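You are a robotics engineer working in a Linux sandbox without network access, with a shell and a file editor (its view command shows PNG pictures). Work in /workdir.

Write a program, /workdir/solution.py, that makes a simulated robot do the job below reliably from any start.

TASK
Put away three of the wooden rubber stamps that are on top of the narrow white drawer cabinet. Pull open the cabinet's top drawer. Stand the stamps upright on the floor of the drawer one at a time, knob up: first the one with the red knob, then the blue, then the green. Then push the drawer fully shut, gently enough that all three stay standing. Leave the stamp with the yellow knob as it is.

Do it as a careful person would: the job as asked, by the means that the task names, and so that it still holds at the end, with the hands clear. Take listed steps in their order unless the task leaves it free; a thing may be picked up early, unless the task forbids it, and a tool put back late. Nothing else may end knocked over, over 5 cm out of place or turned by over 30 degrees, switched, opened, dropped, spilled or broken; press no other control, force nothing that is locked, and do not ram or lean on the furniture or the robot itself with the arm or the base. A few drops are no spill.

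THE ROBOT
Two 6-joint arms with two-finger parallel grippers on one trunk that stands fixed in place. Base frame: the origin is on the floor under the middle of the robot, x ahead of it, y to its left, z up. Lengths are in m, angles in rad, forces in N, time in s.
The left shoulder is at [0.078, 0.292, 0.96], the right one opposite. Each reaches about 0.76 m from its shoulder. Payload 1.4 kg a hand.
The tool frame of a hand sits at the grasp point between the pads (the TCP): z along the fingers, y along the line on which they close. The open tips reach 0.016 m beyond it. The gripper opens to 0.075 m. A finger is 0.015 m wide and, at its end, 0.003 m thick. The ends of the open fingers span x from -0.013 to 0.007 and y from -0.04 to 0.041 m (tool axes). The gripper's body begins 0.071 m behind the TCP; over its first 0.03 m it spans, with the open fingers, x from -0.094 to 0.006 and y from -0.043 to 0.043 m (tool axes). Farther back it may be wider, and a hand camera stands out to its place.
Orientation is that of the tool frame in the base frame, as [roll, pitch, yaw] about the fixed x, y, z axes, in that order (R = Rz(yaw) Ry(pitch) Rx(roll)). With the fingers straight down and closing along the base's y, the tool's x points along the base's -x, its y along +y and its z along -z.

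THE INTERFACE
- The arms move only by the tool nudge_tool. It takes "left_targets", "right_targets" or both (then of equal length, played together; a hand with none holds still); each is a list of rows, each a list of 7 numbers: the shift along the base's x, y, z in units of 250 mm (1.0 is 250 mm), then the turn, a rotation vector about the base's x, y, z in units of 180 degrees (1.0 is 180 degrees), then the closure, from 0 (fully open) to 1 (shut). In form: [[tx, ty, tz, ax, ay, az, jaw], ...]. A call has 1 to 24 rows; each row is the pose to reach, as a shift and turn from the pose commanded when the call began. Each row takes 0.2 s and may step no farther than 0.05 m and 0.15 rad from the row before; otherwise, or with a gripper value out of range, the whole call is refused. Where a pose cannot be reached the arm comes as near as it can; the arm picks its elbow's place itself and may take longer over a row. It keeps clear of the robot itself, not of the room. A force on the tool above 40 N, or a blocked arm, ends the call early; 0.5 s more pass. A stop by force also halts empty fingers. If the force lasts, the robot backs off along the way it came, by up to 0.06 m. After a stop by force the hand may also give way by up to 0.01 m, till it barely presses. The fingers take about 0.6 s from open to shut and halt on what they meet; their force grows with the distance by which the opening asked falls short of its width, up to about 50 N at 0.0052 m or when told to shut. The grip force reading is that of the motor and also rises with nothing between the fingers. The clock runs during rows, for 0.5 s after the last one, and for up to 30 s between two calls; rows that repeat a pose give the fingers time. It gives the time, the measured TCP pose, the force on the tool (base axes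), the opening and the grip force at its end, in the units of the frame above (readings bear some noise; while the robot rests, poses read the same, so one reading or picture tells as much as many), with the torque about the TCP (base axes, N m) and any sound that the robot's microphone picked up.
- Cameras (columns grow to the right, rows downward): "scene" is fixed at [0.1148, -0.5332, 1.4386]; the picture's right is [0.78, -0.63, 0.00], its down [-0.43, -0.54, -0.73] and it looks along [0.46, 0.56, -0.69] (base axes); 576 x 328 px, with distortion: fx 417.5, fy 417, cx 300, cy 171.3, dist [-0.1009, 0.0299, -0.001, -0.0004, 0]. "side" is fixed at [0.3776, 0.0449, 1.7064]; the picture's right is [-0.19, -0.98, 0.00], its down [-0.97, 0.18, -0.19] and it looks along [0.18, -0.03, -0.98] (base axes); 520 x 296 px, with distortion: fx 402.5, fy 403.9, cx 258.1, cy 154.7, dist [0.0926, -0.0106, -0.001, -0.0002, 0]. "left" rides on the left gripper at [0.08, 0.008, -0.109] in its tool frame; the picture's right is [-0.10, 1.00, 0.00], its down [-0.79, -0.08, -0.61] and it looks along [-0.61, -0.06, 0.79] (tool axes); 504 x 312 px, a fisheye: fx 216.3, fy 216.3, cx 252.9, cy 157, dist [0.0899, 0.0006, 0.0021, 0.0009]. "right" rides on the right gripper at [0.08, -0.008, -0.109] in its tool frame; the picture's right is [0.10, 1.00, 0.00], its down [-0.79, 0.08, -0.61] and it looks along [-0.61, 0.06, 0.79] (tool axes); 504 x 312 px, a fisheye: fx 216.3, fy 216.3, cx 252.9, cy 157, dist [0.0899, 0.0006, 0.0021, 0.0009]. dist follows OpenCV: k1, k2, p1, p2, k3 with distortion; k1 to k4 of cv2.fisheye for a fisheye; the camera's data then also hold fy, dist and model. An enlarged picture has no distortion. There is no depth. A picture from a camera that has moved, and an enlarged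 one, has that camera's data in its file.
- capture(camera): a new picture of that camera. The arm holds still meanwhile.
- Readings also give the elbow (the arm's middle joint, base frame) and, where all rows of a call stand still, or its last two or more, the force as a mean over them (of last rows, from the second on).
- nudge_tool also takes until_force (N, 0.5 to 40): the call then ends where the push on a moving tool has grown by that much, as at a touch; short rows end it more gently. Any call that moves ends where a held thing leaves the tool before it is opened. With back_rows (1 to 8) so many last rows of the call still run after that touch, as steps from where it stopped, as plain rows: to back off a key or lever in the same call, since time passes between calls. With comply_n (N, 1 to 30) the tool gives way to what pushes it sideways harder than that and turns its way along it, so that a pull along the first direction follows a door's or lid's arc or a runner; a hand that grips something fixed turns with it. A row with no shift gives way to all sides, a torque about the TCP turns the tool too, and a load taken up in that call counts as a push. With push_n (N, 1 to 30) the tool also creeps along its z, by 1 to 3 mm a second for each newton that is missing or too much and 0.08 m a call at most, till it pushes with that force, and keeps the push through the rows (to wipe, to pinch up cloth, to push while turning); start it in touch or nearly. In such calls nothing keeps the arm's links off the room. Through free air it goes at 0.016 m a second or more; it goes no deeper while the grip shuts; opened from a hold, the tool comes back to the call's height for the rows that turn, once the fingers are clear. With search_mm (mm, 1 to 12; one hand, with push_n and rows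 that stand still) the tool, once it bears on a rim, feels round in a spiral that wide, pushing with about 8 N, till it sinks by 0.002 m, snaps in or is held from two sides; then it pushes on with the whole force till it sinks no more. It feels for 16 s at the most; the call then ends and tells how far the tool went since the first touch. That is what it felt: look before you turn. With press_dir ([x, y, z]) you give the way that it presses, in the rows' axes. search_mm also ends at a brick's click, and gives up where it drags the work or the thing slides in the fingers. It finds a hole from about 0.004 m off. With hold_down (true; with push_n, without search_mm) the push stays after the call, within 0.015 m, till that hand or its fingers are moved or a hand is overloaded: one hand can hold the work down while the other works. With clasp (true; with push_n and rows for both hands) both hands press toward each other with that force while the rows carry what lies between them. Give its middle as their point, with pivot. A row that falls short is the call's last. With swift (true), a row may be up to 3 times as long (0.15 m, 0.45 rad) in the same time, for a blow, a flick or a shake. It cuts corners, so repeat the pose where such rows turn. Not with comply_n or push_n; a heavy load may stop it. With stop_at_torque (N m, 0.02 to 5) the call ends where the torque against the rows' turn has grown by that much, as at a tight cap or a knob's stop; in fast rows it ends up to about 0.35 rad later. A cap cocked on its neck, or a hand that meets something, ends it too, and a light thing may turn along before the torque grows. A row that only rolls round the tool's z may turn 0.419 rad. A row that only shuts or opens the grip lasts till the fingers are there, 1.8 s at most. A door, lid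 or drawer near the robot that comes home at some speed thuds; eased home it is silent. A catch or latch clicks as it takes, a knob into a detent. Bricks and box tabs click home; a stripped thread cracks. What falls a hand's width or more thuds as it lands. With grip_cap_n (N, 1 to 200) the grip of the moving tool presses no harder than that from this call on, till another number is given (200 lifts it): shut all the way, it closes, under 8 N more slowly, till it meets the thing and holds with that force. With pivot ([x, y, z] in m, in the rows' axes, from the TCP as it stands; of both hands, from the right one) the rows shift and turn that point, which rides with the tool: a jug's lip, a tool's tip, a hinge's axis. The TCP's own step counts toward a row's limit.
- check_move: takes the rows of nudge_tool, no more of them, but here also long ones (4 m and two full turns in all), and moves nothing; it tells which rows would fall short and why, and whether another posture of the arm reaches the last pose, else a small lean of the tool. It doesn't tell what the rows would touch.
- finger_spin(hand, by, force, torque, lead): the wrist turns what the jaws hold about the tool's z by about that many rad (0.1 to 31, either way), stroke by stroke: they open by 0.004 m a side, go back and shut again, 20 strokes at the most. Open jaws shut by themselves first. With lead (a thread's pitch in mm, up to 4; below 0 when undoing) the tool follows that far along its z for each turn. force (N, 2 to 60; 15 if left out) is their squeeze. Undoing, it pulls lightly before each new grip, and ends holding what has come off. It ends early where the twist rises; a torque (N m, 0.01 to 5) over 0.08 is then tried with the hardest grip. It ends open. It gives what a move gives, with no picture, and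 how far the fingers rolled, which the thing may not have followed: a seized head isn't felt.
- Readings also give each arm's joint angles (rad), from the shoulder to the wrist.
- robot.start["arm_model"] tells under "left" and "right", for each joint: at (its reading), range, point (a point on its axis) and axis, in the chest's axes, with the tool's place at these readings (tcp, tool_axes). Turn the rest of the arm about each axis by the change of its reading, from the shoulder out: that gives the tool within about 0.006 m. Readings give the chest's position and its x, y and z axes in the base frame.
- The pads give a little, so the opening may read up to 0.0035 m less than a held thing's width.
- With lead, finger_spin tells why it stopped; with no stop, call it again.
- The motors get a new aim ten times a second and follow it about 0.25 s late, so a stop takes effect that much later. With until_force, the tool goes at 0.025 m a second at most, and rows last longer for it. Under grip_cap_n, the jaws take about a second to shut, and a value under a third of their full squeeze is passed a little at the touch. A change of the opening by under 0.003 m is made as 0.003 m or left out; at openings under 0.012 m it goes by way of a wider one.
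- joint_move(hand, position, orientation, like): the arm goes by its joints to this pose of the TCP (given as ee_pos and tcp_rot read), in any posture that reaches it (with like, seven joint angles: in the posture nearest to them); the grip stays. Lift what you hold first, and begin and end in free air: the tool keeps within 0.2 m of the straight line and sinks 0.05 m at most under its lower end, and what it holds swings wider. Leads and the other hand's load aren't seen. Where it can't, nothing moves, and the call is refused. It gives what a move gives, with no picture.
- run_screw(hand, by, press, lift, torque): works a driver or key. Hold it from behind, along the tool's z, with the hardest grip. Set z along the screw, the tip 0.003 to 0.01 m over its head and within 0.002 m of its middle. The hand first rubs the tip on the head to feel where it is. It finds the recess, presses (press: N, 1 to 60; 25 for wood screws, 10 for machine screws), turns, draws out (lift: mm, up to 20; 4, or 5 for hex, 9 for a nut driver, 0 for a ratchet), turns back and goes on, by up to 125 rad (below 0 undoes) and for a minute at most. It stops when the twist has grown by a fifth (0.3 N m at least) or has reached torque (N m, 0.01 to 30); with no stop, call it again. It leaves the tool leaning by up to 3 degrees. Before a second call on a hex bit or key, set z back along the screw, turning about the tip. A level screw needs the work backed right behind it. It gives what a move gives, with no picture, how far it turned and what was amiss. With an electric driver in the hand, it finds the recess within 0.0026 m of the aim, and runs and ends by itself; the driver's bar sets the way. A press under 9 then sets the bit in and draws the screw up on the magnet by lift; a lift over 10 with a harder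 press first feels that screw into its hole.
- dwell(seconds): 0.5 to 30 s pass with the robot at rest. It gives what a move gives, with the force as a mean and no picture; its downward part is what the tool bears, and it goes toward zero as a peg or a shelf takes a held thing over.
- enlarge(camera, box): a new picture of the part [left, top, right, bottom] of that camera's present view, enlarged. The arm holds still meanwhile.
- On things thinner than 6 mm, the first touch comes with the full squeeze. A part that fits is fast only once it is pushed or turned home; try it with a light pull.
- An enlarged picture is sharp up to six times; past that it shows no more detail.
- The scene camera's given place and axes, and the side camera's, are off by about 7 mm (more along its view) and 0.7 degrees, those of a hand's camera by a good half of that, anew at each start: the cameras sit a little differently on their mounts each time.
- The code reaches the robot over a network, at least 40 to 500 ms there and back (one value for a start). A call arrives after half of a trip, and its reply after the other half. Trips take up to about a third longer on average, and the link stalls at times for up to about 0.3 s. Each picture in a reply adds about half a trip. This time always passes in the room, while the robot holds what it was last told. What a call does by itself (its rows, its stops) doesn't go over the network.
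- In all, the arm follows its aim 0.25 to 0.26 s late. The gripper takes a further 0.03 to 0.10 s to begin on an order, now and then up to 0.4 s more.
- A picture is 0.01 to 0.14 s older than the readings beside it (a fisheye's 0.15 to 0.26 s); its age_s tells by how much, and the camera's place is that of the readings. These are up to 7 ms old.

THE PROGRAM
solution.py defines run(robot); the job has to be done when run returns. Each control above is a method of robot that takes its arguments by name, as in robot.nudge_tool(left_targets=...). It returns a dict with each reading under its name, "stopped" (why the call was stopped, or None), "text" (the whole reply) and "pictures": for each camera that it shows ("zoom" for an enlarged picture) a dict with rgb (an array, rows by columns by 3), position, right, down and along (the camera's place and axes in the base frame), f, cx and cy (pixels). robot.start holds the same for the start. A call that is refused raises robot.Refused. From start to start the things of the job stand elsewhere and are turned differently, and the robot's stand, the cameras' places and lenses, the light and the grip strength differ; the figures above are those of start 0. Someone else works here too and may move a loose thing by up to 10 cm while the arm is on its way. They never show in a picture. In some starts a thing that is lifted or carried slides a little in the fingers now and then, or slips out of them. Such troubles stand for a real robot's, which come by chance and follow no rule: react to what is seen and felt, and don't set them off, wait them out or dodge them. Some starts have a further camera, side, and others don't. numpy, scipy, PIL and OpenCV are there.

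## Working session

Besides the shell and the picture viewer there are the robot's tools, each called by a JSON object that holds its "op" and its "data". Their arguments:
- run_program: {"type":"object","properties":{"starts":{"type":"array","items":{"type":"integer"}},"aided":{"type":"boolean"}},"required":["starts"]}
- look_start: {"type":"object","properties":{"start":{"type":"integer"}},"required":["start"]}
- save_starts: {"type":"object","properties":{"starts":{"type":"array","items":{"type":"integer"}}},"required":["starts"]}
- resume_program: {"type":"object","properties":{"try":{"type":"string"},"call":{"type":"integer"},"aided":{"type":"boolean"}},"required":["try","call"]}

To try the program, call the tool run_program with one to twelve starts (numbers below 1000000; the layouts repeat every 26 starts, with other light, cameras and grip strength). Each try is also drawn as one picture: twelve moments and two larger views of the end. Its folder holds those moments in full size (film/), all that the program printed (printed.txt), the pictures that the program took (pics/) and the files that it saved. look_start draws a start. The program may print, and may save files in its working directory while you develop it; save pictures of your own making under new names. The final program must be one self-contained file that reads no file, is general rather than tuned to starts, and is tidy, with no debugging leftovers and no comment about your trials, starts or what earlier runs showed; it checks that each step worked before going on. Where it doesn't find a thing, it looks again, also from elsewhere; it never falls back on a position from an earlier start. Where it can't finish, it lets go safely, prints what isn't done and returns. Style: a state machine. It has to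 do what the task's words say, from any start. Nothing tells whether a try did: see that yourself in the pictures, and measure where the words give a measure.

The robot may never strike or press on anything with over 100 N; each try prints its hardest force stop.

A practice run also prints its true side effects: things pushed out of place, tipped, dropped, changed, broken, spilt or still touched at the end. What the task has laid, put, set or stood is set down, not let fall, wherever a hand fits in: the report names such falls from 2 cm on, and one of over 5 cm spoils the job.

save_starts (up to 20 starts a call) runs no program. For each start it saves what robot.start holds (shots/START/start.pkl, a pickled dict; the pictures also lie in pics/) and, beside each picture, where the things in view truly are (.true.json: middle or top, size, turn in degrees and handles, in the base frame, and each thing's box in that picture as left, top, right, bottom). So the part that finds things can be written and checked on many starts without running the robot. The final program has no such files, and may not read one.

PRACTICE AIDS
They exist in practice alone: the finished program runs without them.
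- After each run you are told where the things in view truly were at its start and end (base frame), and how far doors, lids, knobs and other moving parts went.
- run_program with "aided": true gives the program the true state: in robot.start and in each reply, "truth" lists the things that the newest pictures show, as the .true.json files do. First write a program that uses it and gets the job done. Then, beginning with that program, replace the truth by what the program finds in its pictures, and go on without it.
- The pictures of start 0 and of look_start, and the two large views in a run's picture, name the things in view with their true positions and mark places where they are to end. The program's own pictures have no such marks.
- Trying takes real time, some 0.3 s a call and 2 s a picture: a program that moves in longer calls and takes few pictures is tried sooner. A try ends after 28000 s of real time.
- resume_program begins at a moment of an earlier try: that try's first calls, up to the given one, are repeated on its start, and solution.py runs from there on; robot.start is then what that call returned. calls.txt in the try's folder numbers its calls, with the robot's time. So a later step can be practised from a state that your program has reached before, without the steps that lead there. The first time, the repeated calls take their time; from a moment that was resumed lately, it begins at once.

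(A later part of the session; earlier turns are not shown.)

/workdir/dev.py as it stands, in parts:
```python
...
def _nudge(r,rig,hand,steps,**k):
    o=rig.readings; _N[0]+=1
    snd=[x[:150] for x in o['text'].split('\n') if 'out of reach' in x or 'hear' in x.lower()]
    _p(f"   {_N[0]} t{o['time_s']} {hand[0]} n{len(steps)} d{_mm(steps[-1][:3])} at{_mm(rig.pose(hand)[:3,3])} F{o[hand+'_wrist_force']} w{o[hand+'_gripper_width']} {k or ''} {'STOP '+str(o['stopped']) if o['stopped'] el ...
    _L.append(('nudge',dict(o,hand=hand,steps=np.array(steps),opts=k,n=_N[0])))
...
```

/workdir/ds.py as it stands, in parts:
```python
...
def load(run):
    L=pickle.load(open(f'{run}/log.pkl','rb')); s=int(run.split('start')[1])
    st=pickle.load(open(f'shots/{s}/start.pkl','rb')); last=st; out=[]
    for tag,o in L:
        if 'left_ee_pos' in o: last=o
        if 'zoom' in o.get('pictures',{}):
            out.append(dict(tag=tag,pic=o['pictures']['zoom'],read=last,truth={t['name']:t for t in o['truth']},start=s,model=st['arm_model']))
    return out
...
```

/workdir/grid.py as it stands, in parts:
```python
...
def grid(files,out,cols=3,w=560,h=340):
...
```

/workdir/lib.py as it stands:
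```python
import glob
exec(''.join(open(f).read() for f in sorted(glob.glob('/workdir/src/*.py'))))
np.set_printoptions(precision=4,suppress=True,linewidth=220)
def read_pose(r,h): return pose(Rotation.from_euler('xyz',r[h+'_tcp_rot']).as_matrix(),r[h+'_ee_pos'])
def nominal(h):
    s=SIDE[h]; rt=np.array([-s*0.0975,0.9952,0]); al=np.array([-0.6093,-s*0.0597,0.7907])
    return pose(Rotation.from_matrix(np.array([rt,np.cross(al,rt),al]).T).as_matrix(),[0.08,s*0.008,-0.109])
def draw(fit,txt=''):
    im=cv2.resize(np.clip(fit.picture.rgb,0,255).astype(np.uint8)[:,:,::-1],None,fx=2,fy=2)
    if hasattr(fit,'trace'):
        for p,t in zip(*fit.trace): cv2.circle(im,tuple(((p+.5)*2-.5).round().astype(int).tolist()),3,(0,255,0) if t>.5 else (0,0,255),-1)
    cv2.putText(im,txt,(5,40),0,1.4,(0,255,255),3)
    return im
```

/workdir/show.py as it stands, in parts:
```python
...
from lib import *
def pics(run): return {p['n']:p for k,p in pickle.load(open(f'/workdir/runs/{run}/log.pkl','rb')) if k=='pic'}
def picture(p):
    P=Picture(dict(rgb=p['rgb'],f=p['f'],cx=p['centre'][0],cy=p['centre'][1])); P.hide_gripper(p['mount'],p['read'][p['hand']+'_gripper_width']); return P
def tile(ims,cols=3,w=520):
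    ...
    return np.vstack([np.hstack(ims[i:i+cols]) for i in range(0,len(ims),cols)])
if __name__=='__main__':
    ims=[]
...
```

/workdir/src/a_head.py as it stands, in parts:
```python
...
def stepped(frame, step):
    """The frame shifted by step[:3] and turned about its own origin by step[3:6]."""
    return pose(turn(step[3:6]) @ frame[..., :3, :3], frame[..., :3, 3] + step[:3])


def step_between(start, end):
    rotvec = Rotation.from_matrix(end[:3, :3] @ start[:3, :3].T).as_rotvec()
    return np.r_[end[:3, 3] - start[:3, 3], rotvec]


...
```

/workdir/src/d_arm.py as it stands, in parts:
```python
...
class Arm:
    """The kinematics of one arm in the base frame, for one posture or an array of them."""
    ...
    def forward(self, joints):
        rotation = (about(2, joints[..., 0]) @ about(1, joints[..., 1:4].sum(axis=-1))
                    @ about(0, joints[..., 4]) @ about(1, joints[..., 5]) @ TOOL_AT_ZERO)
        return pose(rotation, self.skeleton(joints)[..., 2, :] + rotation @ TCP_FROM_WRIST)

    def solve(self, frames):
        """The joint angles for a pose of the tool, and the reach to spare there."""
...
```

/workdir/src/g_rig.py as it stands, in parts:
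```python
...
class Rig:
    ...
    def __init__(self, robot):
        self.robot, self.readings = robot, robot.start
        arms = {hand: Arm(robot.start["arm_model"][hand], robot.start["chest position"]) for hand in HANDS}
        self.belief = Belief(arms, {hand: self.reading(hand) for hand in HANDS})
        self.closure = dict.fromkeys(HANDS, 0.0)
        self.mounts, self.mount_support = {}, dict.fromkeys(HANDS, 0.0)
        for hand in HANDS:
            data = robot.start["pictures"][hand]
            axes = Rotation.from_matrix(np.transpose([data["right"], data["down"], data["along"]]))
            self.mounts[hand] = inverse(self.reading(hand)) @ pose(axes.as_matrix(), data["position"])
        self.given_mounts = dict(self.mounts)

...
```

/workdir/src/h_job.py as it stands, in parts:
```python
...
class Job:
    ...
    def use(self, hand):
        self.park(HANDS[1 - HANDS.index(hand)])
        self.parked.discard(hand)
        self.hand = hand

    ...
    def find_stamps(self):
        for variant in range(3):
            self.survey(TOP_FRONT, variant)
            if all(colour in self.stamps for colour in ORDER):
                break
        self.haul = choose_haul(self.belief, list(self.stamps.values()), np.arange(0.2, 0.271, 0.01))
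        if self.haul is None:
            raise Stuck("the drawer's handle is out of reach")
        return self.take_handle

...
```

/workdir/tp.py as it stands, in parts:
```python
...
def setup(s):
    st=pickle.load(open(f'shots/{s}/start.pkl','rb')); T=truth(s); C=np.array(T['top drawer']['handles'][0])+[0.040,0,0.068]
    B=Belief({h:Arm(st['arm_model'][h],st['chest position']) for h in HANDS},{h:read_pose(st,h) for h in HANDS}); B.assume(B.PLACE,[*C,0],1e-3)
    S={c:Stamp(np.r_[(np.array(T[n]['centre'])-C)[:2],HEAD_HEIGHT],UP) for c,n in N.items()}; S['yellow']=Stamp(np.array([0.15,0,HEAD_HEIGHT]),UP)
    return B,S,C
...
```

{"op": "run_program", "data": {"starts": [2,6,9,10,12,13,14,15,16,17]}}

```text
start 2: the program ran to its end; ended at 218 s after 119 calls; force stops 0; side effects: none; picture: runs/011_start2/film.png
truly, at the start (base frame, m): top drawer middle [0.665, 0.03, 0.537], slid to 0.0 (shut 0.0, open 0.315); thanks stamp middle [0.581, 0.091, 0.648], turned -142.0 degrees; for you stamp middle [0.569, -0.009, 0.648], turned 28.0 degrees; hello stamp middle [0.609, -0.077, 0.648], turned 85.0 degrees; green-backed scouring sponge middle [0.48, 0.275, 0.756]; wooden gift tag middle [0.36, 0.405, 0.741], turned -85.0 degrees; paint brush middle [0.53, 0.346, 0.745], turned 3.0 degrees; paint pot lid middle [0.62, 0.285, 0.776], turned -90.0 degrees; paint pot middle [0.62, 0.285, 0.76], turned -90.0 degrees; wooden plaque middle [0.49, 0.435, 0.743], turned -86.0 degrees; wooden gift tag middle [0.365, 0.5, 0.741], turned -96.0 degrees; rinsing jar middle [0.72, 0.285, 0.782], turned -90.0 degrees; congrats stamp middle [0.695, 0.03, 0.648], turned -90.0 degrees; gold ink pad lid middle [0.69, 0.417, 0.755], turned to -0.0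 degrees (shut 0.0, open 120.0); gold ink pad middle [0.694, 0.417, 0.746], turned -90.0 degrees
truly, at the end (base frame, m): top drawer middle [0.665, 0.03, 0.537], slid to 0.0 (shut 0.0, open 0.315); thanks stamp middle [0.745, 0.086, 0.543], turned -102.0 degrees; for you stamp middle [0.709, 0.029, 0.543], turned 51.0 degrees; hello stamp middle [0.745, -0.027, 0.543], turned 47.0 degrees; wooden gift tag middle [0.36, 0.405, 0.741], turned -85.0 degrees; green-backed scouring sponge middle [0.48, 0.275, 0.756]; wooden gift tag middle [0.365, 0.5, 0.741], turned -96.0 degrees; wooden plaque middle [0.49, 0.435, 0.743], turned -86.0 degrees; paint brush middle [0.53, 0.346, 0.745], turned 3.0 degrees; paint pot lid middle [0.62, 0.285, 0.776], turned -90.0 degrees; paint pot middle [0.62, 0.285, 0.76], turned -90.0 degrees; eraser middle [0.5, 0.56, 0.745], turned -22.0 degrees; paper folding stick middle [0.385, 0.625, 0.743], turned -4.0 degrees; glue stick cap middle [0.505, 0.635, 0.816], turned -90.0 degrees; glue stick middle [0.505, 0.635, 0.778], turned -90.0 degrees; gold ink pad lid middle [0.69, 0.417, 0.755], turned to -0.0 degrees (shut 0.0, open 120.0)
truly, parts that move: top drawer slides from 0 (shut) to 315 (open) mm: 0 at the start, 0 to 242.1 on the way, 0 at the end; gold ink pad lid turns from 0 (shut) to 120 (open) degrees: -0 at the start, -0 to -0 on the way, -0 at the end; second drawer slides from 0 (shut) to 315 (open) mm: 0 at the start, 0 to 0 on the way, 0 at the end; third drawer slides from 0 (shut) to 315 (open) mm: 0 at the start, 0 to 0 on the way, 0 at the end; fourth drawer slides from 0 (shut) to 315 (open) mm: 0 at the start, 0 to 0 on the way, 0 at the end
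The red, blue and green stamps stand in the top drawer, and it is shut.

start 6: the program ran to its end; ended at 210 s after 122 calls; force stops 0; side effects: none; picture: runs/011_start6/film.png
truly, at the start (base frame, m): top drawer middle [0.715, 0.08, 0.537], slid to 0.0 (shut 0.0, open 0.315); thanks stamp middle [0.679, 0.166, 0.648], turned -47.0 degrees; for you stamp middle [0.616, 0.135, 0.648], turned -83.0 degrees; hello stamp middle [0.65, -0.03, 0.648], turned -9.0 degrees; green-backed scouring sponge middle [0.53, 0.325, 0.756]; wooden gift tag middle [0.41, 0.455, 0.741], turned -85.0 degrees; paint brush middle [0.58, 0.396, 0.745], turned 3.0 degrees; paint pot lid middle [0.67, 0.335, 0.776], turned -90.0 degrees; paint pot middle [0.67, 0.335, 0.76], turned -90.0 degrees; wooden plaque middle [0.54, 0.485, 0.743], turned -86.0 degrees; wooden gift tag middle [0.415, 0.55, 0.741], turned -96.0 degrees
truly, at the end (base frame, m): top drawer middle [0.714, 0.08, 0.537], slid to 0.0003 (shut 0.0, open 0.315); thanks stamp middle [0.815, 0.137, 0.543], turned -24.0 degrees; for you stamp middle [0.777, 0.082, 0.543], turned -82.0 degrees; hello stamp middle [0.805, 0.023, 0.543], turned -41.0 degrees; wooden gift tag middle [0.41, 0.455, 0.741], turned -85.0 degrees; green-backed scouring sponge middle [0.53, 0.325, 0.756]; wooden gift tag middle [0.415, 0.55, 0.741], turned -96.0 degrees; wooden plaque middle [0.54, 0.485, 0.743], turned -86.0 degrees; paint brush middle [0.58, 0.396, 0.745], turned 3.0 degrees; paint pot lid middle [0.67, 0.335, 0.776], turned -90.0 degrees; paint pot middle [0.67, 0.335, 0.76], turned -90.0 degrees; eraser middle [0.55, 0.61, 0.745], turned -22.0 degrees; paper folding stick middle [0.435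, 0.675, 0.743], turned -4.0 degrees; glue stick cap middle [0.555, 0.685, 0.816], turned -90.0 degrees
truly, parts that move: top drawer slides from 0 (shut) to 315 (open) mm: 0 at the start, 0 to 265 on the way, 0.3 at the end; second drawer slides from 0 (shut) to 315 (open) mm: 0 at the start, 0 to 0 on the way, 0 at the end; gold ink pad lid turns from 0 (shut) to 120 (open) degrees: -0 at the start, -0 to -0 on the way, -0 at the end; third drawer slides from 0 (shut) to 315 (open) mm: 0 at the start, 0 to 0 on the way, 0 at the end; fourth drawer slides from 0 (shut) to 315 (open) mm: 0 at the start, 0 to 0 on the way, 0 at the end
The red, blue and green stamps stand in the top drawer, and it is shut.

start 9: the program ran to its end; ended at 214 s after 122 calls; force stops 0; side effects: none; picture: runs/011_start9/film.png
truly, at the start (base frame, m): top drawer middle [0.715, 0.03, 0.537], slid to 0.0 (shut 0.0, open 0.315); thanks stamp middle [0.63, 0.08, 0.648], turned 76.0 degrees; for you stamp middle [0.676, -0.028, 0.648], turned 61.0 degrees; hello stamp middle [0.641, -0.098, 0.648], turned 12.0 degrees; green-backed scouring sponge middle [0.53, 0.275, 0.756]; wooden gift tag middle [0.41, 0.405, 0.741], turned -85.0 degrees; paint brush middle [0.58, 0.346, 0.745], turned 3.0 degrees; wooden plaque middle [0.54, 0.435, 0.743], turned -86.0 degrees; wooden gift tag middle [0.415, 0.5, 0.741], turned -96.0 degrees; paint pot lid middle [0.67, 0.285, 0.776], turned -90.0 degrees; paint pot middle [0.67, 0.285, 0.76], turned -90.0 degrees
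truly, at the end (base frame, m): top drawer middle [0.714, 0.03, 0.537], slid to 0.0003 (shut 0.0, open 0.315); thanks stamp middle [0.818, 0.086, 0.543], turned 114.0 degrees; for you stamp middle [0.783, 0.025, 0.543], turned 47.0 degrees; hello stamp middle [0.825, -0.027, 0.543], turned -20.0 degrees; wooden gift tag middle [0.41, 0.405, 0.741], turned -85.0 degrees; green-backed scouring sponge middle [0.53, 0.275, 0.756]; wooden gift tag middle [0.415, 0.5, 0.741], turned -96.0 degrees; wooden plaque middle [0.54, 0.435, 0.743], turned -86.0 degrees; paint brush middle [0.58, 0.346, 0.745], turned 3.0 degrees; paper folding stick middle [0.435, 0.625, 0.743], turned -4.0 degrees; eraser middle [0.55, 0.56, 0.745], turned -22.0 degrees; paint pot lid middle [0.67, 0.285, 0.776], turned -90.0 degrees; paint pot middle [0.67, 0.285, 0.76], turned -90.0 degrees; glue stick cap middle [0.555, 0.635, 0.816], turned -90.0 degrees; glue stick middle [0.555, 0.635, 0.778], turned -90.0 degrees
truly, parts that move: top drawer slides from 0 (shut) to 315 (open) mm: 0 at the start, 0 to 267.9 on the way, 0.3 at the end; second drawer slides from 0 (shut) to 315 (open) mm: 0 at the start, 0 to 0 on the way, 0 at the end; third drawer slides from 0 (shut) to 315 (open) mm: 0 at the start, 0 to 0 on the way, 0 at the end; fourth drawer slides from 0 (shut) to 315 (open) mm: 0 at the start, 0 to 0 on the way, 0 at the end; gold ink pad lid turns from 0 (shut) to 120 (open) degrees: -0 at the start, -0 to -0 on the way, -0 at the end
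The red, blue and green stamps stand in the top drawer, and it is shut.

start 10: the program ran to its end; ended at 212 s after 124 calls; force stops 0; side effects: none; picture: runs/011_start10/film.png
truly, at the start (base frame, m): top drawer middle [0.665, 0.03, 0.537], slid to 0.0 (shut 0.0, open 0.315); thanks stamp middle [0.611, 0.093, 0.648], turned 95.0 degrees; for you stamp middle [0.644, 0.02, 0.648], turned -76.0 degrees; hello stamp middle [0.596, -0.066, 0.648], turned -165.0 degrees; green-backed scouring sponge middle [0.48, 0.275, 0.756]; paint brush middle [0.53, 0.346, 0.745], turned 3.0 degrees; paint pot lid middle [0.62, 0.285, 0.776], turned -90.0 degrees; wooden gift tag middle [0.36, 0.405, 0.741], turned -85.0 degrees; paint pot middle [0.62, 0.285, 0.76], turned -90.0 degrees; wooden plaque middle [0.49, 0.435, 0.743], turned -86.0 degrees; wooden gift tag middle [0.365, 0.5, 0.741], turned -96.0 degrees; rinsing jar middle [0.72, 0.285, 0.782], turned -90.0 degrees; gold ink pad lid middle [0.69, 0.417, 0.755], turned to -0.0 degrees (shut 0.0, open 120.0); gold ink pad middle [0.694, 0.417, 0.746], turned -90.0 degrees; eraser middle [0.5, 0.56, 0.745], turned -22.0 degrees; cup of clean water middle [0.787, 0.338, 0.77], turned -90.0 degrees
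truly, at the end (base frame, m): top drawer middle [0.665, 0.03, 0.537], slid to 0.0 (shut 0.0, open 0.315); thanks stamp middle [0.749, 0.089, 0.543], turned 132.0 degrees; for you stamp middle [0.75, 0.029, 0.543], turned -53.0 degrees; hello stamp middle [0.721, -0.03, 0.543], turned 141.0 degrees; wooden gift tag middle [0.36, 0.405, 0.741], turned -85.0 degrees; green-backed scouring sponge middle [0.48, 0.275, 0.756]; wooden gift tag middle [0.365, 0.5, 0.741], turned -96.0 degrees; wooden plaque middle [0.49, 0.435, 0.743], turned -86.0 degrees; paint brush middle [0.53, 0.346, 0.745], turned 3.0 degrees; paint pot lid middle [0.62, 0.285, 0.776], turned -90.0 degrees; eraser middle [0.5, 0.56, 0.745], turned -22.0 degrees; paint pot middle [0.62, 0.285, 0.76], turned -90.0 degrees; paper folding stick middle [0.385, 0.625, 0.743], turned -4.0 degrees; glue stick cap middle [0.505, 0.635, 0.816], turned -90.0 degrees; glue stick middle [0.505, 0.635, 0.778], turned -90.0 degrees; gold ink pad lid middle [0.69, 0.417, 0.755], turned to -0.0 degrees (shut 0.0, open 120.0)
truly, parts that move: top drawer slides from 0 (shut) to 315 (open) mm: 0 at the start, 0 to 250.5 on the way, 0 at the end; gold ink pad lid turns from 0 (shut) to 120 (open) degrees: -0 at the start, -0 to -0 on the way, -0 at the end; second drawer slides from 0 (shut) to 315 (open) mm: 0 at the start, 0 to 0 on the way, 0 at the end; third drawer slides from 0 (shut) to 315 (open) mm: 0 at the start, 0 to 0 on the way, 0 at the end; fourth drawer slides from 0 (shut) to 315 (open) mm: 0 at the start, 0 to 0 on the way, 0 at the end; fifth drawer slides from 0 (shut) to 315 (open) mm: 0 at the start, 0 to 0 on the way, 0 at the end
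The red, blue and green stamps stand in the top drawer, and it is shut.

start 12: the program ran to its end; ended at 250 s after 123 calls; force stops 0; side effects: none; picture: runs/011_start12/film.png
truly, at the start (base frame, m): top drawer middle [0.715, 0.08, 0.537], slid to 0.0 (shut 0.0, open 0.315); thanks stamp middle [0.682, 0.162, 0.648], turned -76.0 degrees; for you stamp middle [0.639, 0.044, 0.648], turned -53.0 degrees; hello stamp middle [0.678, -0.031, 0.648], turned -175.0 degrees; green-backed scouring sponge middle [0.53, 0.325, 0.756]; wooden gift tag middle [0.41, 0.455, 0.741], turned -85.0 degrees; paint brush middle [0.58, 0.396, 0.745], turned 3.0 degrees; paint pot lid middle [0.67, 0.335, 0.776], turned -90.0 degrees; paint pot middle [0.67, 0.335, 0.76], turned -90.0 degrees; wooden plaque middle [0.54, 0.485, 0.743], turned -86.0 degrees; wooden gift tag middle [0.415, 0.55, 0.741], turned -96.0 degrees
truly, at the end (base frame, m): top drawer middle [0.714, 0.08, 0.537], slid to 0.0003 (shut 0.0, open 0.315); thanks stamp middle [0.816, 0.135, 0.543], turned -41.0 degrees; for you stamp middle [0.78, 0.078, 0.543], turned -59.0 degrees; hello stamp middle [0.814, 0.018, 0.543], turned 155.0 degrees; wooden gift tag middle [0.41, 0.455, 0.741], turned -85.0 degrees; green-backed scouring sponge middle [0.53, 0.325, 0.756]; wooden gift tag middle [0.415, 0.55, 0.741], turned -96.0 degrees; wooden plaque middle [0.54, 0.485, 0.743], turned -86.0 degrees; paint brush middle [0.58, 0.396, 0.745], turned 3.0 degrees; paint pot lid middle [0.67, 0.335, 0.776], turned -90.0 degrees; paint pot middle [0.67, 0.335, 0.76], turned -90.0 degrees; eraser middle [0.55, 0.61, 0.745], turned -22.0 degrees; paper folding stick middle [0.435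, 0.675, 0.743], turned -4.0 degrees; glue stick cap middle [0.555, 0.685, 0.816], turned -90.0 degrees
truly, parts that move: top drawer slides from 0 (shut) to 315 (open) mm: 0 at the start, 0 to 266.2 on the way, 0.3 at the end; second drawer slides from 0 (shut) to 315 (open) mm: 0 at the start, 0 to 0 on the way, 0 at the end; third drawer slides from 0 (shut) to 315 (open) mm: 0 at the start, 0 to 0 on the way, 0 at the end; fourth drawer slides from 0 (shut) to 315 (open) mm: 0 at the start, 0 to 0 on the way, 0 at the end; gold ink pad lid turns from 0 (shut) to 120 (open) degrees: -0 at the start, -0 to -0 on the way, -0 at the end
The red, blue and green stamps stand in the top drawer, and it is shut.

start 13: the program ran to its end; ended at 196 s after 119 calls; force stops 0; side effects: none; picture: runs/011_start13/film.png
truly, at the start (base frame, m): top drawer middle [0.665, 0.08, 0.537], slid to 0.0 (shut 0.0, open 0.315); thanks stamp middle [0.601, 0.15, 0.648], turned -116.0 degrees; for you stamp middle [0.59, 0.005, 0.648], turned 43.0 degrees; hello stamp middle [0.645, -0.02, 0.648], turned -90.0 degrees; green-backed scouring sponge middle [0.48, 0.325, 0.756]; wooden gift tag middle [0.36, 0.455, 0.741], turned -85.0 degrees; paint brush middle [0.53, 0.396, 0.745], turned 3.0 degrees; paint pot lid middle [0.62, 0.335, 0.776], turned -90.0 degrees; paint pot middle [0.62, 0.335, 0.76], turned -90.0 degrees; wooden plaque middle [0.49, 0.485, 0.743], turned -86.0 degrees; wooden gift tag middle [0.365, 0.55, 0.741], turned -96.0 degrees; rinsing jar middle [0.72, 0.335, 0.782], turned -90.0 degrees
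truly, at the end (base frame, m): top drawer middle [0.665, 0.08, 0.537], slid to 0.0 (shut 0.0, open 0.315); thanks stamp middle [0.752, 0.139, 0.543], turned -78.0 degrees; for you stamp middle [0.75, 0.079, 0.543], turned 59.0 degrees; hello stamp middle [0.755, 0.021, 0.543], turned -120.0 degrees; wooden gift tag middle [0.36, 0.455, 0.741], turned -85.0 degrees; green-backed scouring sponge middle [0.48, 0.325, 0.756]; paint brush middle [0.53, 0.396, 0.745], turned 3.0 degrees; wooden gift tag middle [0.365, 0.55, 0.741], turned -96.0 degrees; wooden plaque middle [0.49, 0.485, 0.743], turned -86.0 degrees; paint pot lid middle [0.62, 0.335, 0.776], turned -90.0 degrees; paint pot middle [0.62, 0.335, 0.76], turned -90.0 degrees; eraser middle [0.5, 0.61, 0.745], turned -22.0 degrees; paper folding stick middle [0.385, 0.675, 0.743], turned -4.0 degrees; glue stick cap middle [0.505, 0.685, 0.816], turned -90.0 degrees; rinsing jar middle [0.72, 0.335, 0.782], turned -90.0 degrees; glue stick middle [0.505, 0.685, 0.778], turned -90.0 degrees
truly, parts that move: top drawer slides from 0 (shut) to 315 (open) mm: 0 at the start, 0 to 253.5 on the way, 0 at the end; second drawer slides from 0 (shut) to 315 (open) mm: 0 at the start, 0 to 0 on the way, 0 at the end; third drawer slides from 0 (shut) to 315 (open) mm: 0 at the start, 0 to 0 on the way, 0 at the end; fourth drawer slides from 0 (shut) to 315 (open) mm: 0 at the start, 0 to 0 on the way, 0 at the end; gold ink pad lid turns from 0 (shut) to 120 (open) degrees: -0 at the start, -0 to -0 on the way, -0 at the end; fifth drawer slides from 0 (shut) to 315 (open) mm: 0 at the start, 0 to 0 on the way, 0 at the end
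The red, blue and green stamps stand in the top drawer, and it is shut.

start 14: the program ran to its end; ended at 215 s after 125 calls; force stops 0; side effects: none; picture: runs/011_start14/film.png
truly, at the start (base frame, m): top drawer middle [0.715, 0.08, 0.537], slid to 0.0 (shut 0.0, open 0.315); thanks stamp middle [0.634, 0.166, 0.648], turned 135.0 degrees; for you stamp middle [0.639, 0.092, 0.648], turned -151.0 degrees; hello stamp middle [0.688, 0.03, 0.648], turned -49.0 degrees; green-backed scouring sponge middle [0.53, 0.325, 0.756]; wooden gift tag middle [0.41, 0.455, 0.741], turned -85.0 degrees; paint brush middle [0.58, 0.396, 0.745], turned 3.0 degrees; wooden plaque middle [0.54, 0.485, 0.743], turned -86.0 degrees; paint pot lid middle [0.67, 0.335, 0.776], turned -90.0 degrees; wooden gift tag middle [0.415, 0.55, 0.741], turned -96.0 degrees; paint pot middle [0.67, 0.335, 0.76], turned -90.0 degrees; eraser middle [0.55, 0.61, 0.745], turned -22.0 degrees; rinsing jar middle [0.77, 0.335, 0.782], turned -90.0 degrees; gold ink pad lid middle [0.74, 0.467, 0.755], turned to -0.0 degrees (shut 0.0, open 120.0); paper folding stick middle [0.435, 0.675, 0.743], turned -4.0 degrees; gold ink pad middle [0.744, 0.467, 0.746], turned -90.0 degrees
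truly, at the end (base frame, m): top drawer middle [0.715, 0.08, 0.537], slid to 0.0 (shut 0.0, open 0.315); thanks stamp middle [0.812, 0.138, 0.543], turned 172.0 degrees; for you stamp middle [0.783, 0.08, 0.543], turned -159.0 degrees; hello stamp middle [0.751, 0.024, 0.543], turned -71.0 degrees; wooden gift tag middle [0.41, 0.455, 0.741], turned -85.0 degrees; green-backed scouring sponge middle [0.53, 0.325, 0.756]; wooden gift tag middle [0.415, 0.55, 0.741], turned -96.0 degrees; wooden plaque middle [0.54, 0.485, 0.743], turned -86.0 degrees; paint brush middle [0.58, 0.396, 0.745], turned 3.0 degrees; paint pot lid middle [0.67, 0.335, 0.776], turned -90.0 degrees; paint pot middle [0.67, 0.335, 0.76], turned -90.0 degrees; eraser middle [0.55, 0.61, 0.745], turned -22.0 degrees; paper folding stick middle [0.435, 0.675, 0.743], turned -4.0 degrees; glue stick cap middle [0.555, 0.685, 0.816], turned -90.0 degrees
truly, parts that move: top drawer slides from 0 (shut) to 315 (open) mm: 0 at the start, 0 to 265.7 on the way, 0 at the end; gold ink pad lid turns from 0 (shut) to 120 (open) degrees: -0 at the start, -0 to -0 on the way, -0 at the end; second drawer slides from 0 (shut) to 315 (open) mm: 0 at the start, 0 to 0 on the way, 0 at the end; third drawer slides from 0 (shut) to 315 (open) mm: 0 at the start, 0 to 0 on the way, 0 at the end; fourth drawer slides from 0 (shut) to 315 (open) mm: 0 at the start, 0 to 0 on the way, 0 at the end
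The red, blue and green stamps stand in the top drawer, and it is shut.

start 15: the program ran to its end; ended at 217 s after 124 calls; force stops 0; side effects: none; picture: runs/011_start15/film.png
truly, at the start (base frame, m): top drawer middle [0.665, 0.03, 0.537], slid to 0.0 (shut 0.0, open 0.315); thanks stamp middle [0.585, 0.113, 0.648], turned 80.0 degrees; for you stamp middle [0.599, 0.05, 0.648], turned 42.0 degrees; hello stamp middle [0.641, -0.089, 0.648], turned -170.0 degrees; green-backed scouring sponge middle [0.48, 0.275, 0.756]; wooden gift tag middle [0.36, 0.405, 0.741], turned -85.0 degrees; paint brush middle [0.53, 0.346, 0.745], turned 3.0 degrees; paint pot lid middle [0.62, 0.285, 0.776], turned -90.0 degrees; wooden plaque middle [0.49, 0.435, 0.743], turned -86.0 degrees; paint pot middle [0.62, 0.285, 0.76], turned -90.0 degrees; wooden gift tag middle [0.365, 0.5, 0.741], turned -96.0 degrees; rinsing jar middle [0.72, 0.285, 0.782], turned -90.0 degrees; eraser middle [0.5, 0.56, 0.745], turned -22.0 degrees; gold ink pad lid middle [0.69, 0.417, 0.755], turned to -0.0 degrees (shut 0.0, open 120.0); gold ink pad middle [0.694, 0.417, 0.746], turned -90.0 degrees; paper folding stick middle [0.385, 0.625, 0.743], turned -4.0 degrees
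truly, at the end (base frame, m): top drawer middle [0.665, 0.03, 0.537], slid to -0.0 (shut 0.0, open 0.315); thanks stamp middle [0.752, 0.088, 0.543], turned 119.0 degrees; for you stamp middle [0.718, 0.029, 0.543], turned 98.0 degrees; hello stamp middle [0.754, -0.029, 0.543], turned 145.0 degrees; wooden gift tag middle [0.36, 0.405, 0.741], turned -85.0 degrees; green-backed scouring sponge middle [0.48, 0.275, 0.756]; wooden gift tag middle [0.365, 0.5, 0.741], turned -96.0 degrees; wooden plaque middle [0.49, 0.435, 0.743], turned -86.0 degrees; paint brush middle [0.53, 0.346, 0.745], turned 3.0 degrees; paint pot lid middle [0.62, 0.285, 0.776], turned -90.0 degrees; paint pot middle [0.62, 0.285, 0.76], turned -90.0 degrees; eraser middle [0.5, 0.56, 0.745], turned -22.0 degrees; paper folding stick middle [0.385, 0.625, 0.743], turned -4.0 degrees; glue stick cap middle [0.505, 0.635, 0.816], turned -90.0 degrees; glue stick middle [0.505, 0.635, 0.778], turned -90.0 degrees; gold ink pad lid middle [0.69, 0.417, 0.755], turned to -0.0 degrees (shut 0.0, open 120.0)
truly, parts that move: top drawer slides from 0 (shut) to 315 (open) mm: 0 at the start, 0 to 250.8 on the way, -0 at the end; gold ink pad lid turns from 0 (shut) to 120 (open) degrees: -0 at the start, -0 to -0 on the way, -0 at the end; second drawer slides from 0 (shut) to 315 (open) mm: 0 at the start, 0 to 0 on the way, 0 at the end; third drawer slides from 0 (shut) to 315 (open) mm: 0 at the start, 0 to 0 on the way, 0 at the end; fourth drawer slides from 0 (shut) to 315 (open) mm: 0 at the start, 0 to 0 on the way, 0 at the end
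The red, blue and green stamps stand in the top drawer, and it is shut.

start 16: the program ran to its end; ended at 187 s after 117 calls; force stops 0; side effects: none; picture: runs/011_start16/film.png
truly, at the start (base frame, m): top drawer middle [0.715, 0.08, 0.537], slid to 0.0 (shut 0.0, open 0.315); thanks stamp middle [0.618, 0.204, 0.648], turned 0.0 degrees; for you stamp middle [0.617, 0.06, 0.648], turned 169.0 degrees; hello stamp middle [0.643, -0.046, 0.648], turned 17.0 degrees; green-backed scouring sponge middle [0.53, 0.325, 0.756]; wooden gift tag middle [0.41, 0.455, 0.741], turned -85.0 degrees; paint brush middle [0.58, 0.396, 0.745], turned 3.0 degrees; paint pot lid middle [0.67, 0.335, 0.776], turned -90.0 degrees; wooden plaque middle [0.54, 0.485, 0.743], turned -86.0 degrees; paint pot middle [0.67, 0.335, 0.76], turned -90.0 degrees; wooden gift tag middle [0.415, 0.55, 0.741], turned -96.0 degrees; rinsing jar middle [0.77, 0.335, 0.782], turned -90.0 degrees; eraser middle [0.55, 0.61, 0.745], turned -22.0 degrees; gold ink pad lid middle [0.74, 0.467, 0.755], turned to -0.0 degrees (shut 0.0, open 120.0); gold ink pad middle [0.744, 0.467, 0.746], turned -90.0 degrees
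truly, at the end (base frame, m): top drawer middle [0.714, 0.08, 0.537], slid to 0.0002 (shut 0.0, open 0.315); thanks stamp middle [0.817, 0.139, 0.543], turned 0.0 degrees; for you stamp middle [0.781, 0.079, 0.543], turned 161.0 degrees; hello stamp middle [0.816, 0.02, 0.543], turned -5.0 degrees; wooden gift tag middle [0.41, 0.455, 0.741], turned -85.0 degrees; green-backed scouring sponge middle [0.53, 0.325, 0.756]; wooden gift tag middle [0.415, 0.55, 0.741], turned -96.0 degrees; wooden plaque middle [0.54, 0.485, 0.743], turned -86.0 degrees; paint brush middle [0.58, 0.396, 0.745], turned 3.0 degrees; paint pot lid middle [0.67, 0.335, 0.776], turned -90.0 degrees; paint pot middle [0.67, 0.335, 0.76], turned -90.0 degrees; eraser middle [0.55, 0.61, 0.745], turned -22.0 degrees; paper folding stick middle [0.435, 0.675, 0.743], turned -4.0 degrees; glue stick cap middle [0.555, 0.685, 0.816], turned -90.0 degrees
truly, parts that move: top drawer slides from 0 (shut) to 315 (open) mm: 0 at the start, 0 to 263.5 on the way, 0.2 at the end; gold ink pad lid turns from 0 (shut) to 120 (open) degrees: -0 at the start, -0 to -0 on the way, -0 at the end; second drawer slides from 0 (shut) to 315 (open) mm: 0 at the start, 0 to 0 on the way, 0 at the end; third drawer slides from 0 (shut) to 315 (open) mm: 0 at the start, 0 to 0 on the way, 0 at the end; fourth drawer slides from 0 (shut) to 315 (open) mm: 0 at the start, 0 to 0 on the way, 0 at the end
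The red, blue and green stamps stand in the top drawer, and it is shut.

start 17: the program ran to its end; ended at 297 s after 145 calls; force stops 0; side effects: none; picture: runs/011_start17/film.png
truly, at the start (base frame, m): top drawer middle [0.665, 0.03, 0.537], slid to 0.0 (shut 0.0, open 0.315); thanks stamp middle [0.573, 0.078, 0.648], turned 105.0 degrees; for you stamp middle [0.623, -0.014, 0.648], turned 70.0 degrees; hello stamp middle [0.64, -0.081, 0.648], turned 138.0 degrees; green-backed scouring sponge middle [0.48, 0.275, 0.756]; wooden gift tag middle [0.36, 0.405, 0.741], turned -85.0 degrees; paint brush middle [0.53, 0.346, 0.745], turned 3.0 degrees; paint pot lid middle [0.62, 0.285, 0.776], turned -90.0 degrees; wooden plaque middle [0.49, 0.435, 0.743], turned -86.0 degrees; paint pot middle [0.62, 0.285, 0.76], turned -90.0 degrees; wooden gift tag middle [0.365, 0.5, 0.741], turned -96.0 degrees; rinsing jar middle [0.72, 0.285, 0.782], turned -90.0 degrees; congrats stamp middle [0.706, 0.03, 0.648], turned -90.0 degrees; eraser middle [0.5, 0.56, 0.745], turned -22.0 degrees; gold ink pad lid middle [0.69, 0.417, 0.755], turned to -0.0 degrees (shut 0.0, open 120.0); gold ink pad middle [0.694, 0.417, 0.746], turned -90.0 degrees
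truly, at the end (base frame, m): top drawer middle [0.665, 0.03, 0.537], slid to 0.0 (shut 0.0, open 0.315); thanks stamp middle [0.735, 0.088, 0.543], turned 148.0 degrees; for you stamp middle [0.727, 0.022, 0.543], turned 69.0 degrees; hello stamp middle [0.671, -0.03, 0.543], turned 123.0 degrees; wooden gift tag middle [0.36, 0.405, 0.741], turned -85.0 degrees; green-backed scouring sponge middle [0.48, 0.275, 0.756]; wooden gift tag middle [0.365, 0.5, 0.741], turned -96.0 degrees; wooden plaque middle [0.49, 0.435, 0.743], turned -86.0 degrees; paint brush middle [0.53, 0.346, 0.745], turned 3.0 degrees; paint pot lid middle [0.62, 0.285, 0.776], turned -90.0 degrees; paint pot middle [0.62, 0.285, 0.76], turned -90.0 degrees; eraser middle [0.5, 0.56, 0.745], turned -22.0 degrees; paper folding stick middle [0.385, 0.625, 0.743], turned -4.0 degrees; glue stick cap middle [0.505, 0.635, 0.816], turned -90.0 degrees; glue stick middle [0.505, 0.635, 0.778], turned -90.0 degrees; gold ink pad lid middle [0.69, 0.417, 0.755], turned to -0.0 degrees (shut 0.0, open 120.0)
truly, parts that move: top drawer slides from 0 (shut) to 315 (open) mm: 0 at the start, 0 to 232.5 on the way, 0 at the end; gold ink pad lid turns from 0 (shut) to 120 (open) degrees: -0 at the start, -0 to -0 on the way, -0 at the end; second drawer slides from 0 (shut) to 315 (open) mm: 0 at the start, 0 to 0 on the way, 0 at the end; third drawer slides from 0 (shut) to 315 (open) mm: 0 at the start, 0 to 0 on the way, 0 at the end; fourth drawer slides from 0 (shut) to 315 (open) mm: 0 at the start, 0 to 0 on the way, 0 at the end
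The red, blue and green stamps stand in the top drawer, and it is shut.
```

```bash
cd /workdir; sed -n '/== approach blue/,$p' runs/011_start17/log.txt | cut -c1-210 | head -100
```

```text
== approach blue right
   61 t133.9 r n2 d[0.0 0.0 0.0] at[3.2 -68.8 167.6] F[-1.6, -0.7, 0.7] w0.0448   
   62 t135.7 r n4 d[41.5 12.6 -68.0] at[48.8 -53.6 100.9] F[-3.7, -3.0, 4.8] w0.0448   
   63 LOOK r ok=True sup0.80 n219 ch[-2.5 0.8 -0.1 0.0] [-0.   0.1  0.3] slide0.228
   near [77.3 -43.1 44.2] ax[-0.01  0.    1.  ] m0.95 s2.4 exp [76.9 -43.4 45.5]
   64 t138.5 r n4 d[16.3 3.5 -35.7] at[61.6 -49.3 61.7] F[-8.6, -4.1, 4.7] w0.0448   
   65 t140.1 r n3 d[11.7 4.6 -18.7] at[73.7 -44.9 42.4] F[-9.4, -3.8, 4.3] w0.0448   
   66 LOOK r ok=True sup0.71 n178 ch[0.1 1.0 0.9 -0.0] [-0.1  0.  -0. ] slide0.228
   near [80.6 -41.4 44.2] ax[-0.01  0.01  1.  ] m0.92 s2.4 exp [76.9 -43.4 45.5]
== grasp blue right
   67 t144.0 r n2 d[0.0 0.0 0.0] at[73.6 -44.2 43.3] F[-0.5, -1.0, 1.5] w0.0198 {'grip_cap_n': 18}  
   68 t145.5 r n3 d[-0.1 0.1 17.0] at[68.7 -45.9 44.9] F[11.9, 7.6, -6.8] w0.0198   
   69 t147.1 r n3 d[4.9 1.8 15.6] at[69.7 -47.1 54.1] F[4.5, 2.1, -3.5] w0.0198   
   70 t148.4 r n2 d[4.0 3.1 6.4] at[74.7 -44.8 61.7] F[5.6, 3.3, -4.2] w0.0198   
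== carry blue right
   71 t151.4 r n9 d[-129.9 41.2 -0.3] at[-50.5 -3.4 65.2] F[4.8, 3.2, -4.2] w0.0198   
   72 t153.7 r n7 d[-1.5 1.3 -97.9] at[-48.3 -0.0 -21.6] F[-4.5, -5.0, 5.9] w0.0198   
== set_down blue right
   73 LOOK r ok=True sup0.77 n230 ch[2.3 -3.5 -0.1 0.0] [-0.2 -0.3 -0.1] slide0.228
   74 t156.6 r n5 d[-6.5 1.1 -24.8] at[-50.4 -1.3 -44.7] F[-5.0, -4.1, 5.1] w0.0198   
   75 t157.8 r n1 d[-2.2 -1.5 -1.8] at[-51.2 -1.5 -45.2] F[-0.9, -1.6, 3.0] w0.0198   
   76 t160.0 r n6 d[-1.4 -1.2 -16.2] at[-55.5 -4.9 -62.7] F[-3.2, -3.2, 2.4] w0.0198   
== back_off blue right
   77 t161.6 r n2 d[0.0 0.0 0.0] at[-55.2 -5.0 -62.9] F[-2.1, -1.5, 3.1] w0.0376   
   78 t163.6 r n5 d[-0.4 -0.3 39.9] at[-57.8 -6.3 -33.8] F[1.7, 2.7, -6.5] w0.0376   
== locate blue right
   79 t164.9 r n2 d[0.0 0.0 0.0] at[-57.7 -6.9 -33.8] F[2.5, 1.5, -3.9] w0.0376   
   80 t166.7 r n4 d[-58.0 -6.5 83.3] at[-115.8 -12.3 54.4] F[-2.0, -2.2, -0.1] w0.0376   
   81 t168.3 r n2 d[0.0 0.0 0.0] at[-116.6 -13.1 54.5] F[1.3, 1.0, -2.2] w0.0745   
   82 LOOK r ok=True sup0.89 n323 ch[-1.8 -3.3 0.3 -0.0] [-0.2  0.  -0.2] slide0.228
   seen r:[-43.3 60.2 -58.2] ax[0.01 0.   1.  ] m0.90 s2.2
   83 t172.1 r n2 d[0.0 0.0 0.0] at[-118.3 -16.2 55.0] F[0.5, 0.7, -2.0] w0.0745   
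   84 t174.1 r n5 d[109.7 2.9 102.1] at[-9.4 -6.9 166.2] F[-12.2, -8.3, 0.2] w0.0745   
   85 t175.5 r n2 d[0.0 0.0 0.0] at[-8.9 -6.9 167.2] F[-4.2, -2.5, 0.7] w0.0745   
   86 LOOK r ok=True sup0.90 n333 ch[-2.6 1.9 0.4 0.0] [ 0.1 -0.   0.2] slide0.228
   seen g:[93.3 -111.6 45.5] ax[ 0.   -0.01  1.  ] m0.96 s2.2 r:[-44.3 59.3 -58.3] ax[0. 0. 1.] m0.97 s1.7 y:[160.0 -0.2 45.3] ax[ 0.   -0.01  1.  ] m0.88 s2.7
   87 t178.8 r n6 d[-130.2 -8.3 -116.2] at[-139.1 -16.4 43.6] F[2.4, 2.8, -1.5] w0.0745   
   88 LOOK r ok=True sup0.78 n333 ch[-0.7 -3.0 0.6 -0.1] [-0.3  0.  -0.1] slide0.228
   seen r:[-44.2 60.6 -58.1] ax[0.   0.01 1.  ] m0.91 s2.3
   89 t182.6 r n2 d[0.0 0.0 0.0] at[-140.1 -19.3 44.5] F[2.2, 2.5, -2.0] w0.0745   
   90 t185.0 r n7 d[166.9 -18.5 147.1] at[30.6 -31.7 199.4] F[-10.0, -6.2, 0.0] w0.0745   
   91 t186.4 r n2 d[0.0 0.0 0.0] at[30.6 -32.2 199.5] F[-6.4, -2.5, 0.1] w0.0745   
   92 LOOK r ok=True sup0.94 n185 ch[-1.9 1.4 0.5 0.0] [ 0.1 -0.   0.3] slide0.228
   seen g:[93.5 -111.1 45.4] ax[ 0.01 -0.    1.  ] m0.97 s1.9 y:[159.5 0.1 45.4] ax[ 0.01 -0.01  1.  ] m0.92 s2.4
   93 t190.2 r n9 d[-238.2 26.3 -142.7] at[-203.9 -5.1 58.3] F[1.0, 0.7, 1.5] w0.0745   
   94 LOOK r ok=True sup0.62 n406 ch[5.0 -4.1 -0.3 1.0] [-0.1 -0.3 -0.2] slide0.229
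   seen b:[-47.3 -7.7 -58.3] ax[0.01 0.   1.  ] m0.80 s2.5 r:[-40.1 58.9 -58.3] ax[0. 0. 1.] m0.92 s2.6
== locate green right
   95 t194.2 r n2 d[0.0 0.0 0.0] at[-199.3 -9.3 57.8] F[0.3, -0.4, 1.7] w0.0745   
   96 t197.2 r n9 d[226.1 -120.1 101.9] at[17.8 -125.6 155.2] F[-6.5, -2.1, 0.5] w0.0745   
   97 t198.5 r n2 d[0.0 0.0 0.0] at[17.8 -125.4 155.3] F[-6.0, -3.0, 0.3] w0.0745   
   98 LOOK r ok=True sup0.95 n261 ch[-3.6 1.4 1.3 0.0] [ 0.1  0.  -0.1] slide0.229
   seen b:[-52.8 -6.0 -58.5] ax[ 0. -0.  1.] m0.98 s1.8 g:[93.6 -110.6 45.5] ax[ 0.01 -0.    1.  ] m0.96 s2.0 y:[159.8 1.0 45.4] ax[0. 0. 1.] m0.92 s2.9
== approach green right
   99 t204.2 r n2 d[0.0 0.0 0.0] at[14.6 -124.2 156.7] F[-3.7, -0.7, 0.3] w0.0475   
   100 t205.8 r n3 d[48.1 4.8 -56.4] at[64.9 -114.1 102.1] F[-4.5, -1.6, 3.5] w0.0475   
   101 LOOK r ok=True sup0.93 n155 ch[-0.2 0.9 0.5 0.0] [0.1 0.  0.2] slide0.229
   near [94.4 -110.6 45.0] ax[ 0.01 -0.01  1.  ] m0.96 s2.3 exp [93.6 -110.6 45.5]
   102 t208.5 r n4 d[14.0 -1.5 -37.1] at[78.2 -115.9 63.6] F[-10.3, -3.4, 3.9] w0.0475   
   103 t210.1 r n3 d[11.1 4.1 -20.4] at[90.6 -113.9 43.5] F[-11.8, -3.5, 5.5] w0.0475   
   104 t211.2 r n1 d[-1.4 2.2 -0.4] at[90.4 -112.1 44.2] F[0.5, -0.3, 0.3] w0.0475   
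   105 LOOK r ok=True sup0.83 n130 ch[0.9 -2.0 -0.5 -0.0] [-0.   0.1  0. ] slide0.229
   near [96.6 -109.8 44.2] ax[-0.    0.01  1.  ] m0.94 s2.0 exp [93.6 -110.6 45.5]
== grasp green right
   106 t213.4 r n1 d[0.9 3.1 -2.0] at[91.3 -114.0 40.2] F[-12.3, -4.5, 4.7] w0.0475   
   107 t214.5 r n1 d[0.9 3.0 1.7] at[92.8 -110.9 42.6] F[2.5, 0.6, -0.1] w0.0475   
   108 t217.9 r n2 d[0.0 0.0 0.0] at[92.4 -109.7 42.2] F[-3.5, -1.5, 2.8] w0.0194 {'grip_cap_n': 18}  
   109 t219.4 r n3 d[0.3 -1.2 17.4] at[87.8 -111.9 43.5] F[8.9, 3.0, -4.7] w0.0194   
   110 t221.0 r n3 d[4.8 0.9 16.3] at[89.7 -111.6 55.8] F[-0.8, -0.9, -1.3] w0.0194   
   111 t222.2 r n1 d[3.0 0.7 4.0] at[92.5 -111.1 60.6] F[13.3, 4.3, -6.8] w0.0194   
== carry green right
   112 t226.1 r n14 d[-208.3 54.7 -2.0] at[-113.0 -60.4 64.4] F[1.2, -0.4, -1.0] w0.0194   
   113 t228.5 r n7 d[-0.6 0.7 -98.2] at[-110.4 -57.9 -23.1] F[-3.8, -2.2, 5.2] w0.0194   
== set_down green right
   114 LOOK r ok=True sup0.75 n259 ch[0.3 0.0 1.1 -0.0] [-0.2  0.  -0. ] slide0.229
   115 t231.4 r n5 d[-3.7 -2.0 -25.1] at[-113.3 -57.9 -45.7] F[-2.9, -1.8, 3.9] w0.0194   
   116 t233.6 r n6 d[-0.5 -2.0 -16.6] at[-112.5 -58.9 -61.4] F[-2.5, -1.1, 4.7] w0.0194   
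== back_off green right
   117 t235.1 r n2 d[0.0 0.0 0.0] at[-112.1 -59.0 -61.4] F[-2.3, -1.9, 4.6] w0.0384   
   118 t237.1 r n5 d[-0.1 -0.1 40.0] at[-115.5 -61.2 -31.5] F[1.8, 2.0, -5.3] w0.0384   
== locate green right
   119 t238.4 r n2 d[0.0 0.0 0.0] at[-115.6 -61.3 -31.5] F[1.9, 1.8, -3.5] w0.0384   
   120 t240.3 r n4 d[-64.9 -11.5 82.9] at[-177.6 -75.3 54.9] F[3.6, 4.1, -4.7] w0.0384   
   121 t241.9 r n2 d[0.0 0.0 0.0] at[-179.1 -75.3 54.8] F[0.9, 2.3, -2.3] w0.0749   
   122 LOOK r ok=True sup0.76 n349 ch[2.3 -1.1 -0.2 0.5] [ 0.2 -0.   0.1] slide0.230
   seen b:[-47.8 -6.3 -58.2] ax[0. 0. 1.] m0.82 s2.6 r:[-41.0 59.1 -58.5] ax[ 0.01 -0.02  1.  ] m0.89 s2.9
   123 t245.7 r n2 d[0.0 0.0 0.0] at[-176.8 -76.5 54.7] F[0.8, 1.6, -2.6] w0.0749   
   124 t248.1 r n7 d[168.4 61.7 102.5] at[-10.6 -8.5 166.1] F[-11.8, -7.4, 1.1] w0.0749   
   125 t249.4 r n2 d[0.0 0.0 0.0] at[-10.5 -8.4 166.4] F[-7.2, -4.6, 1.3] w0.0749   
   126 LOOK r ok=True sup0.91 n337 ch[-3.6 0.6 -0.1 0.0] [ 0.2  0.  -0. ] slide0.230
   seen r:[-44.4 59.5 -58.3] ax[ 0.01 -0.01  1.  ] m0.97 s1.7 y:[159.7 -0.2 45.4] ax[ 0.   -0.01  1.  ] m0.89 s2.8
   127 t252.8 r n6 d[-127.6 -3.9 -114.9] at[-136.2 -14.0 45.5] F[3.0, 2.2, 0.5] w0.0749   
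   128 LOOK r ok=True sup0.81 n331 ch[0.1 -1.4 0.5 0.0] [-0.2 -0.1 -0.2] slide0.230
   seen g:[-110.2 -58.6 -58.5] ax[-0.   -0.01  1.  ] m0.88 s1.6 r:[-44.1 60.4 -58.1] ax[0.   0.01 1.  ] m0.91 s2.3
== take_handle None right
   129 t258.9 r n2 d[0.0 0.0 0.0] at[-137.2 -17.1 45.0] F[-0.8, -1.0, 1.4] w0.0342   
   130 t262.8 r n14 d[-142.7 8.6 -1.8] at[-274.6 -11.6 40.5] F[0.1, -1.2, -0.7] w0.0342   
   131 t264.2 r n2 d[0.3 2.5 -38.9] at[-274.2 -8.2 8.7] F[-1.2, -2.6, 3.0] w0.0342   
   132 LOOK r ok=True sup0.66 n141 ch[5.0 -3.0 -1.2 0.1] [-0.2 -0.1 -0.1] slide0.230
   133 t267.0 r n4 d[-3.2 7.6 -45.7] at[-271.1 -1.4 -38.1] F[-2.1, -4.4, 5.1] w0.0342   
```

```bash
cd /workdir; cat > bl.py <<'E'
from show import *
import matplotlib; matplotlib.use('Agg'); import matplotlib.pyplot as plt
def series(run,hand):
    s=int(run.split('start')[1]); st=pickle.load(open(f'shots/{s}/start.pkl','rb'))
    arm=Arm(st['arm_model'][hand],st['chest position'])
    L=[o for k,o in pickle.load(open(f'runs/{run}/log.pkl','rb')) if k=='nudge']
    C=read_pose(st,hand); q0=arm.solve(C)[0]; out=[]
    for o in L:
        if o['hand']!=hand: continue
        if o['stopped'] or 'out of reach' in o['text']: break
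        path=[arm.solve(stepped(C,s))[0] for s in o['steps']]
        qc0=arm.solve(C)[0]
        C=stepped(C,o['steps'][-1]); R=read_pose(o,hand); q=arm.solve(R)[0]
        J=np.array([step_between(arm.forward(q),arm.forward(q+1e-6*e))/1e-6 for e in np.eye(6)]).T
        tau=J.T@np.r_[o[hand+'_wrist_force'],o[hand+'_ft_torque']]
        out.append(dict(n=o['n'],e=path[-1]-q,dq=q-q0,tau=tau,q=q,path=np.array(path),qc0=qc0,w=o[hand+'_gripper_width'])); q0=q
    return out
if __name__=='__main__':
    runs=sys.argv[1:]
    fig,ax=plt.subplots(2*len(runs),6,figsize=(18,5*len(runs)))
    for r,run in enumerate(runs):
        S=series(run,'left'); e=np.degrees([s['e'] for s in S]); dq=np.degrees([s['dq'] for s in S]); tau=np.array([s['tau'] for s in S])
        for j in range(6):
            ax[2*r,j].plot(np.arcsinh(dq[:,j]),e[:,j],'.'); ax[2*r,j].grid(); ax[2*r+1,j].plot(tau[:,j],e[:,j],'r.'); ax[2*r+1,j].grid()
    plt.tight_layout(); plt.savefig('v/s.png',dpi=85)
E
python3 bl.py 011_start12 011_start16
```

```text
Traceback (most recent call last):
  File "/workdir/bl.py", line 2, in <module>
    import matplotlib; matplotlib.use('Agg'); import matplotlib.pyplot as plt
    ^^^^^^^^^^^^^^^^^
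ModuleNotFoundError: No module named 'matplotlib'
```

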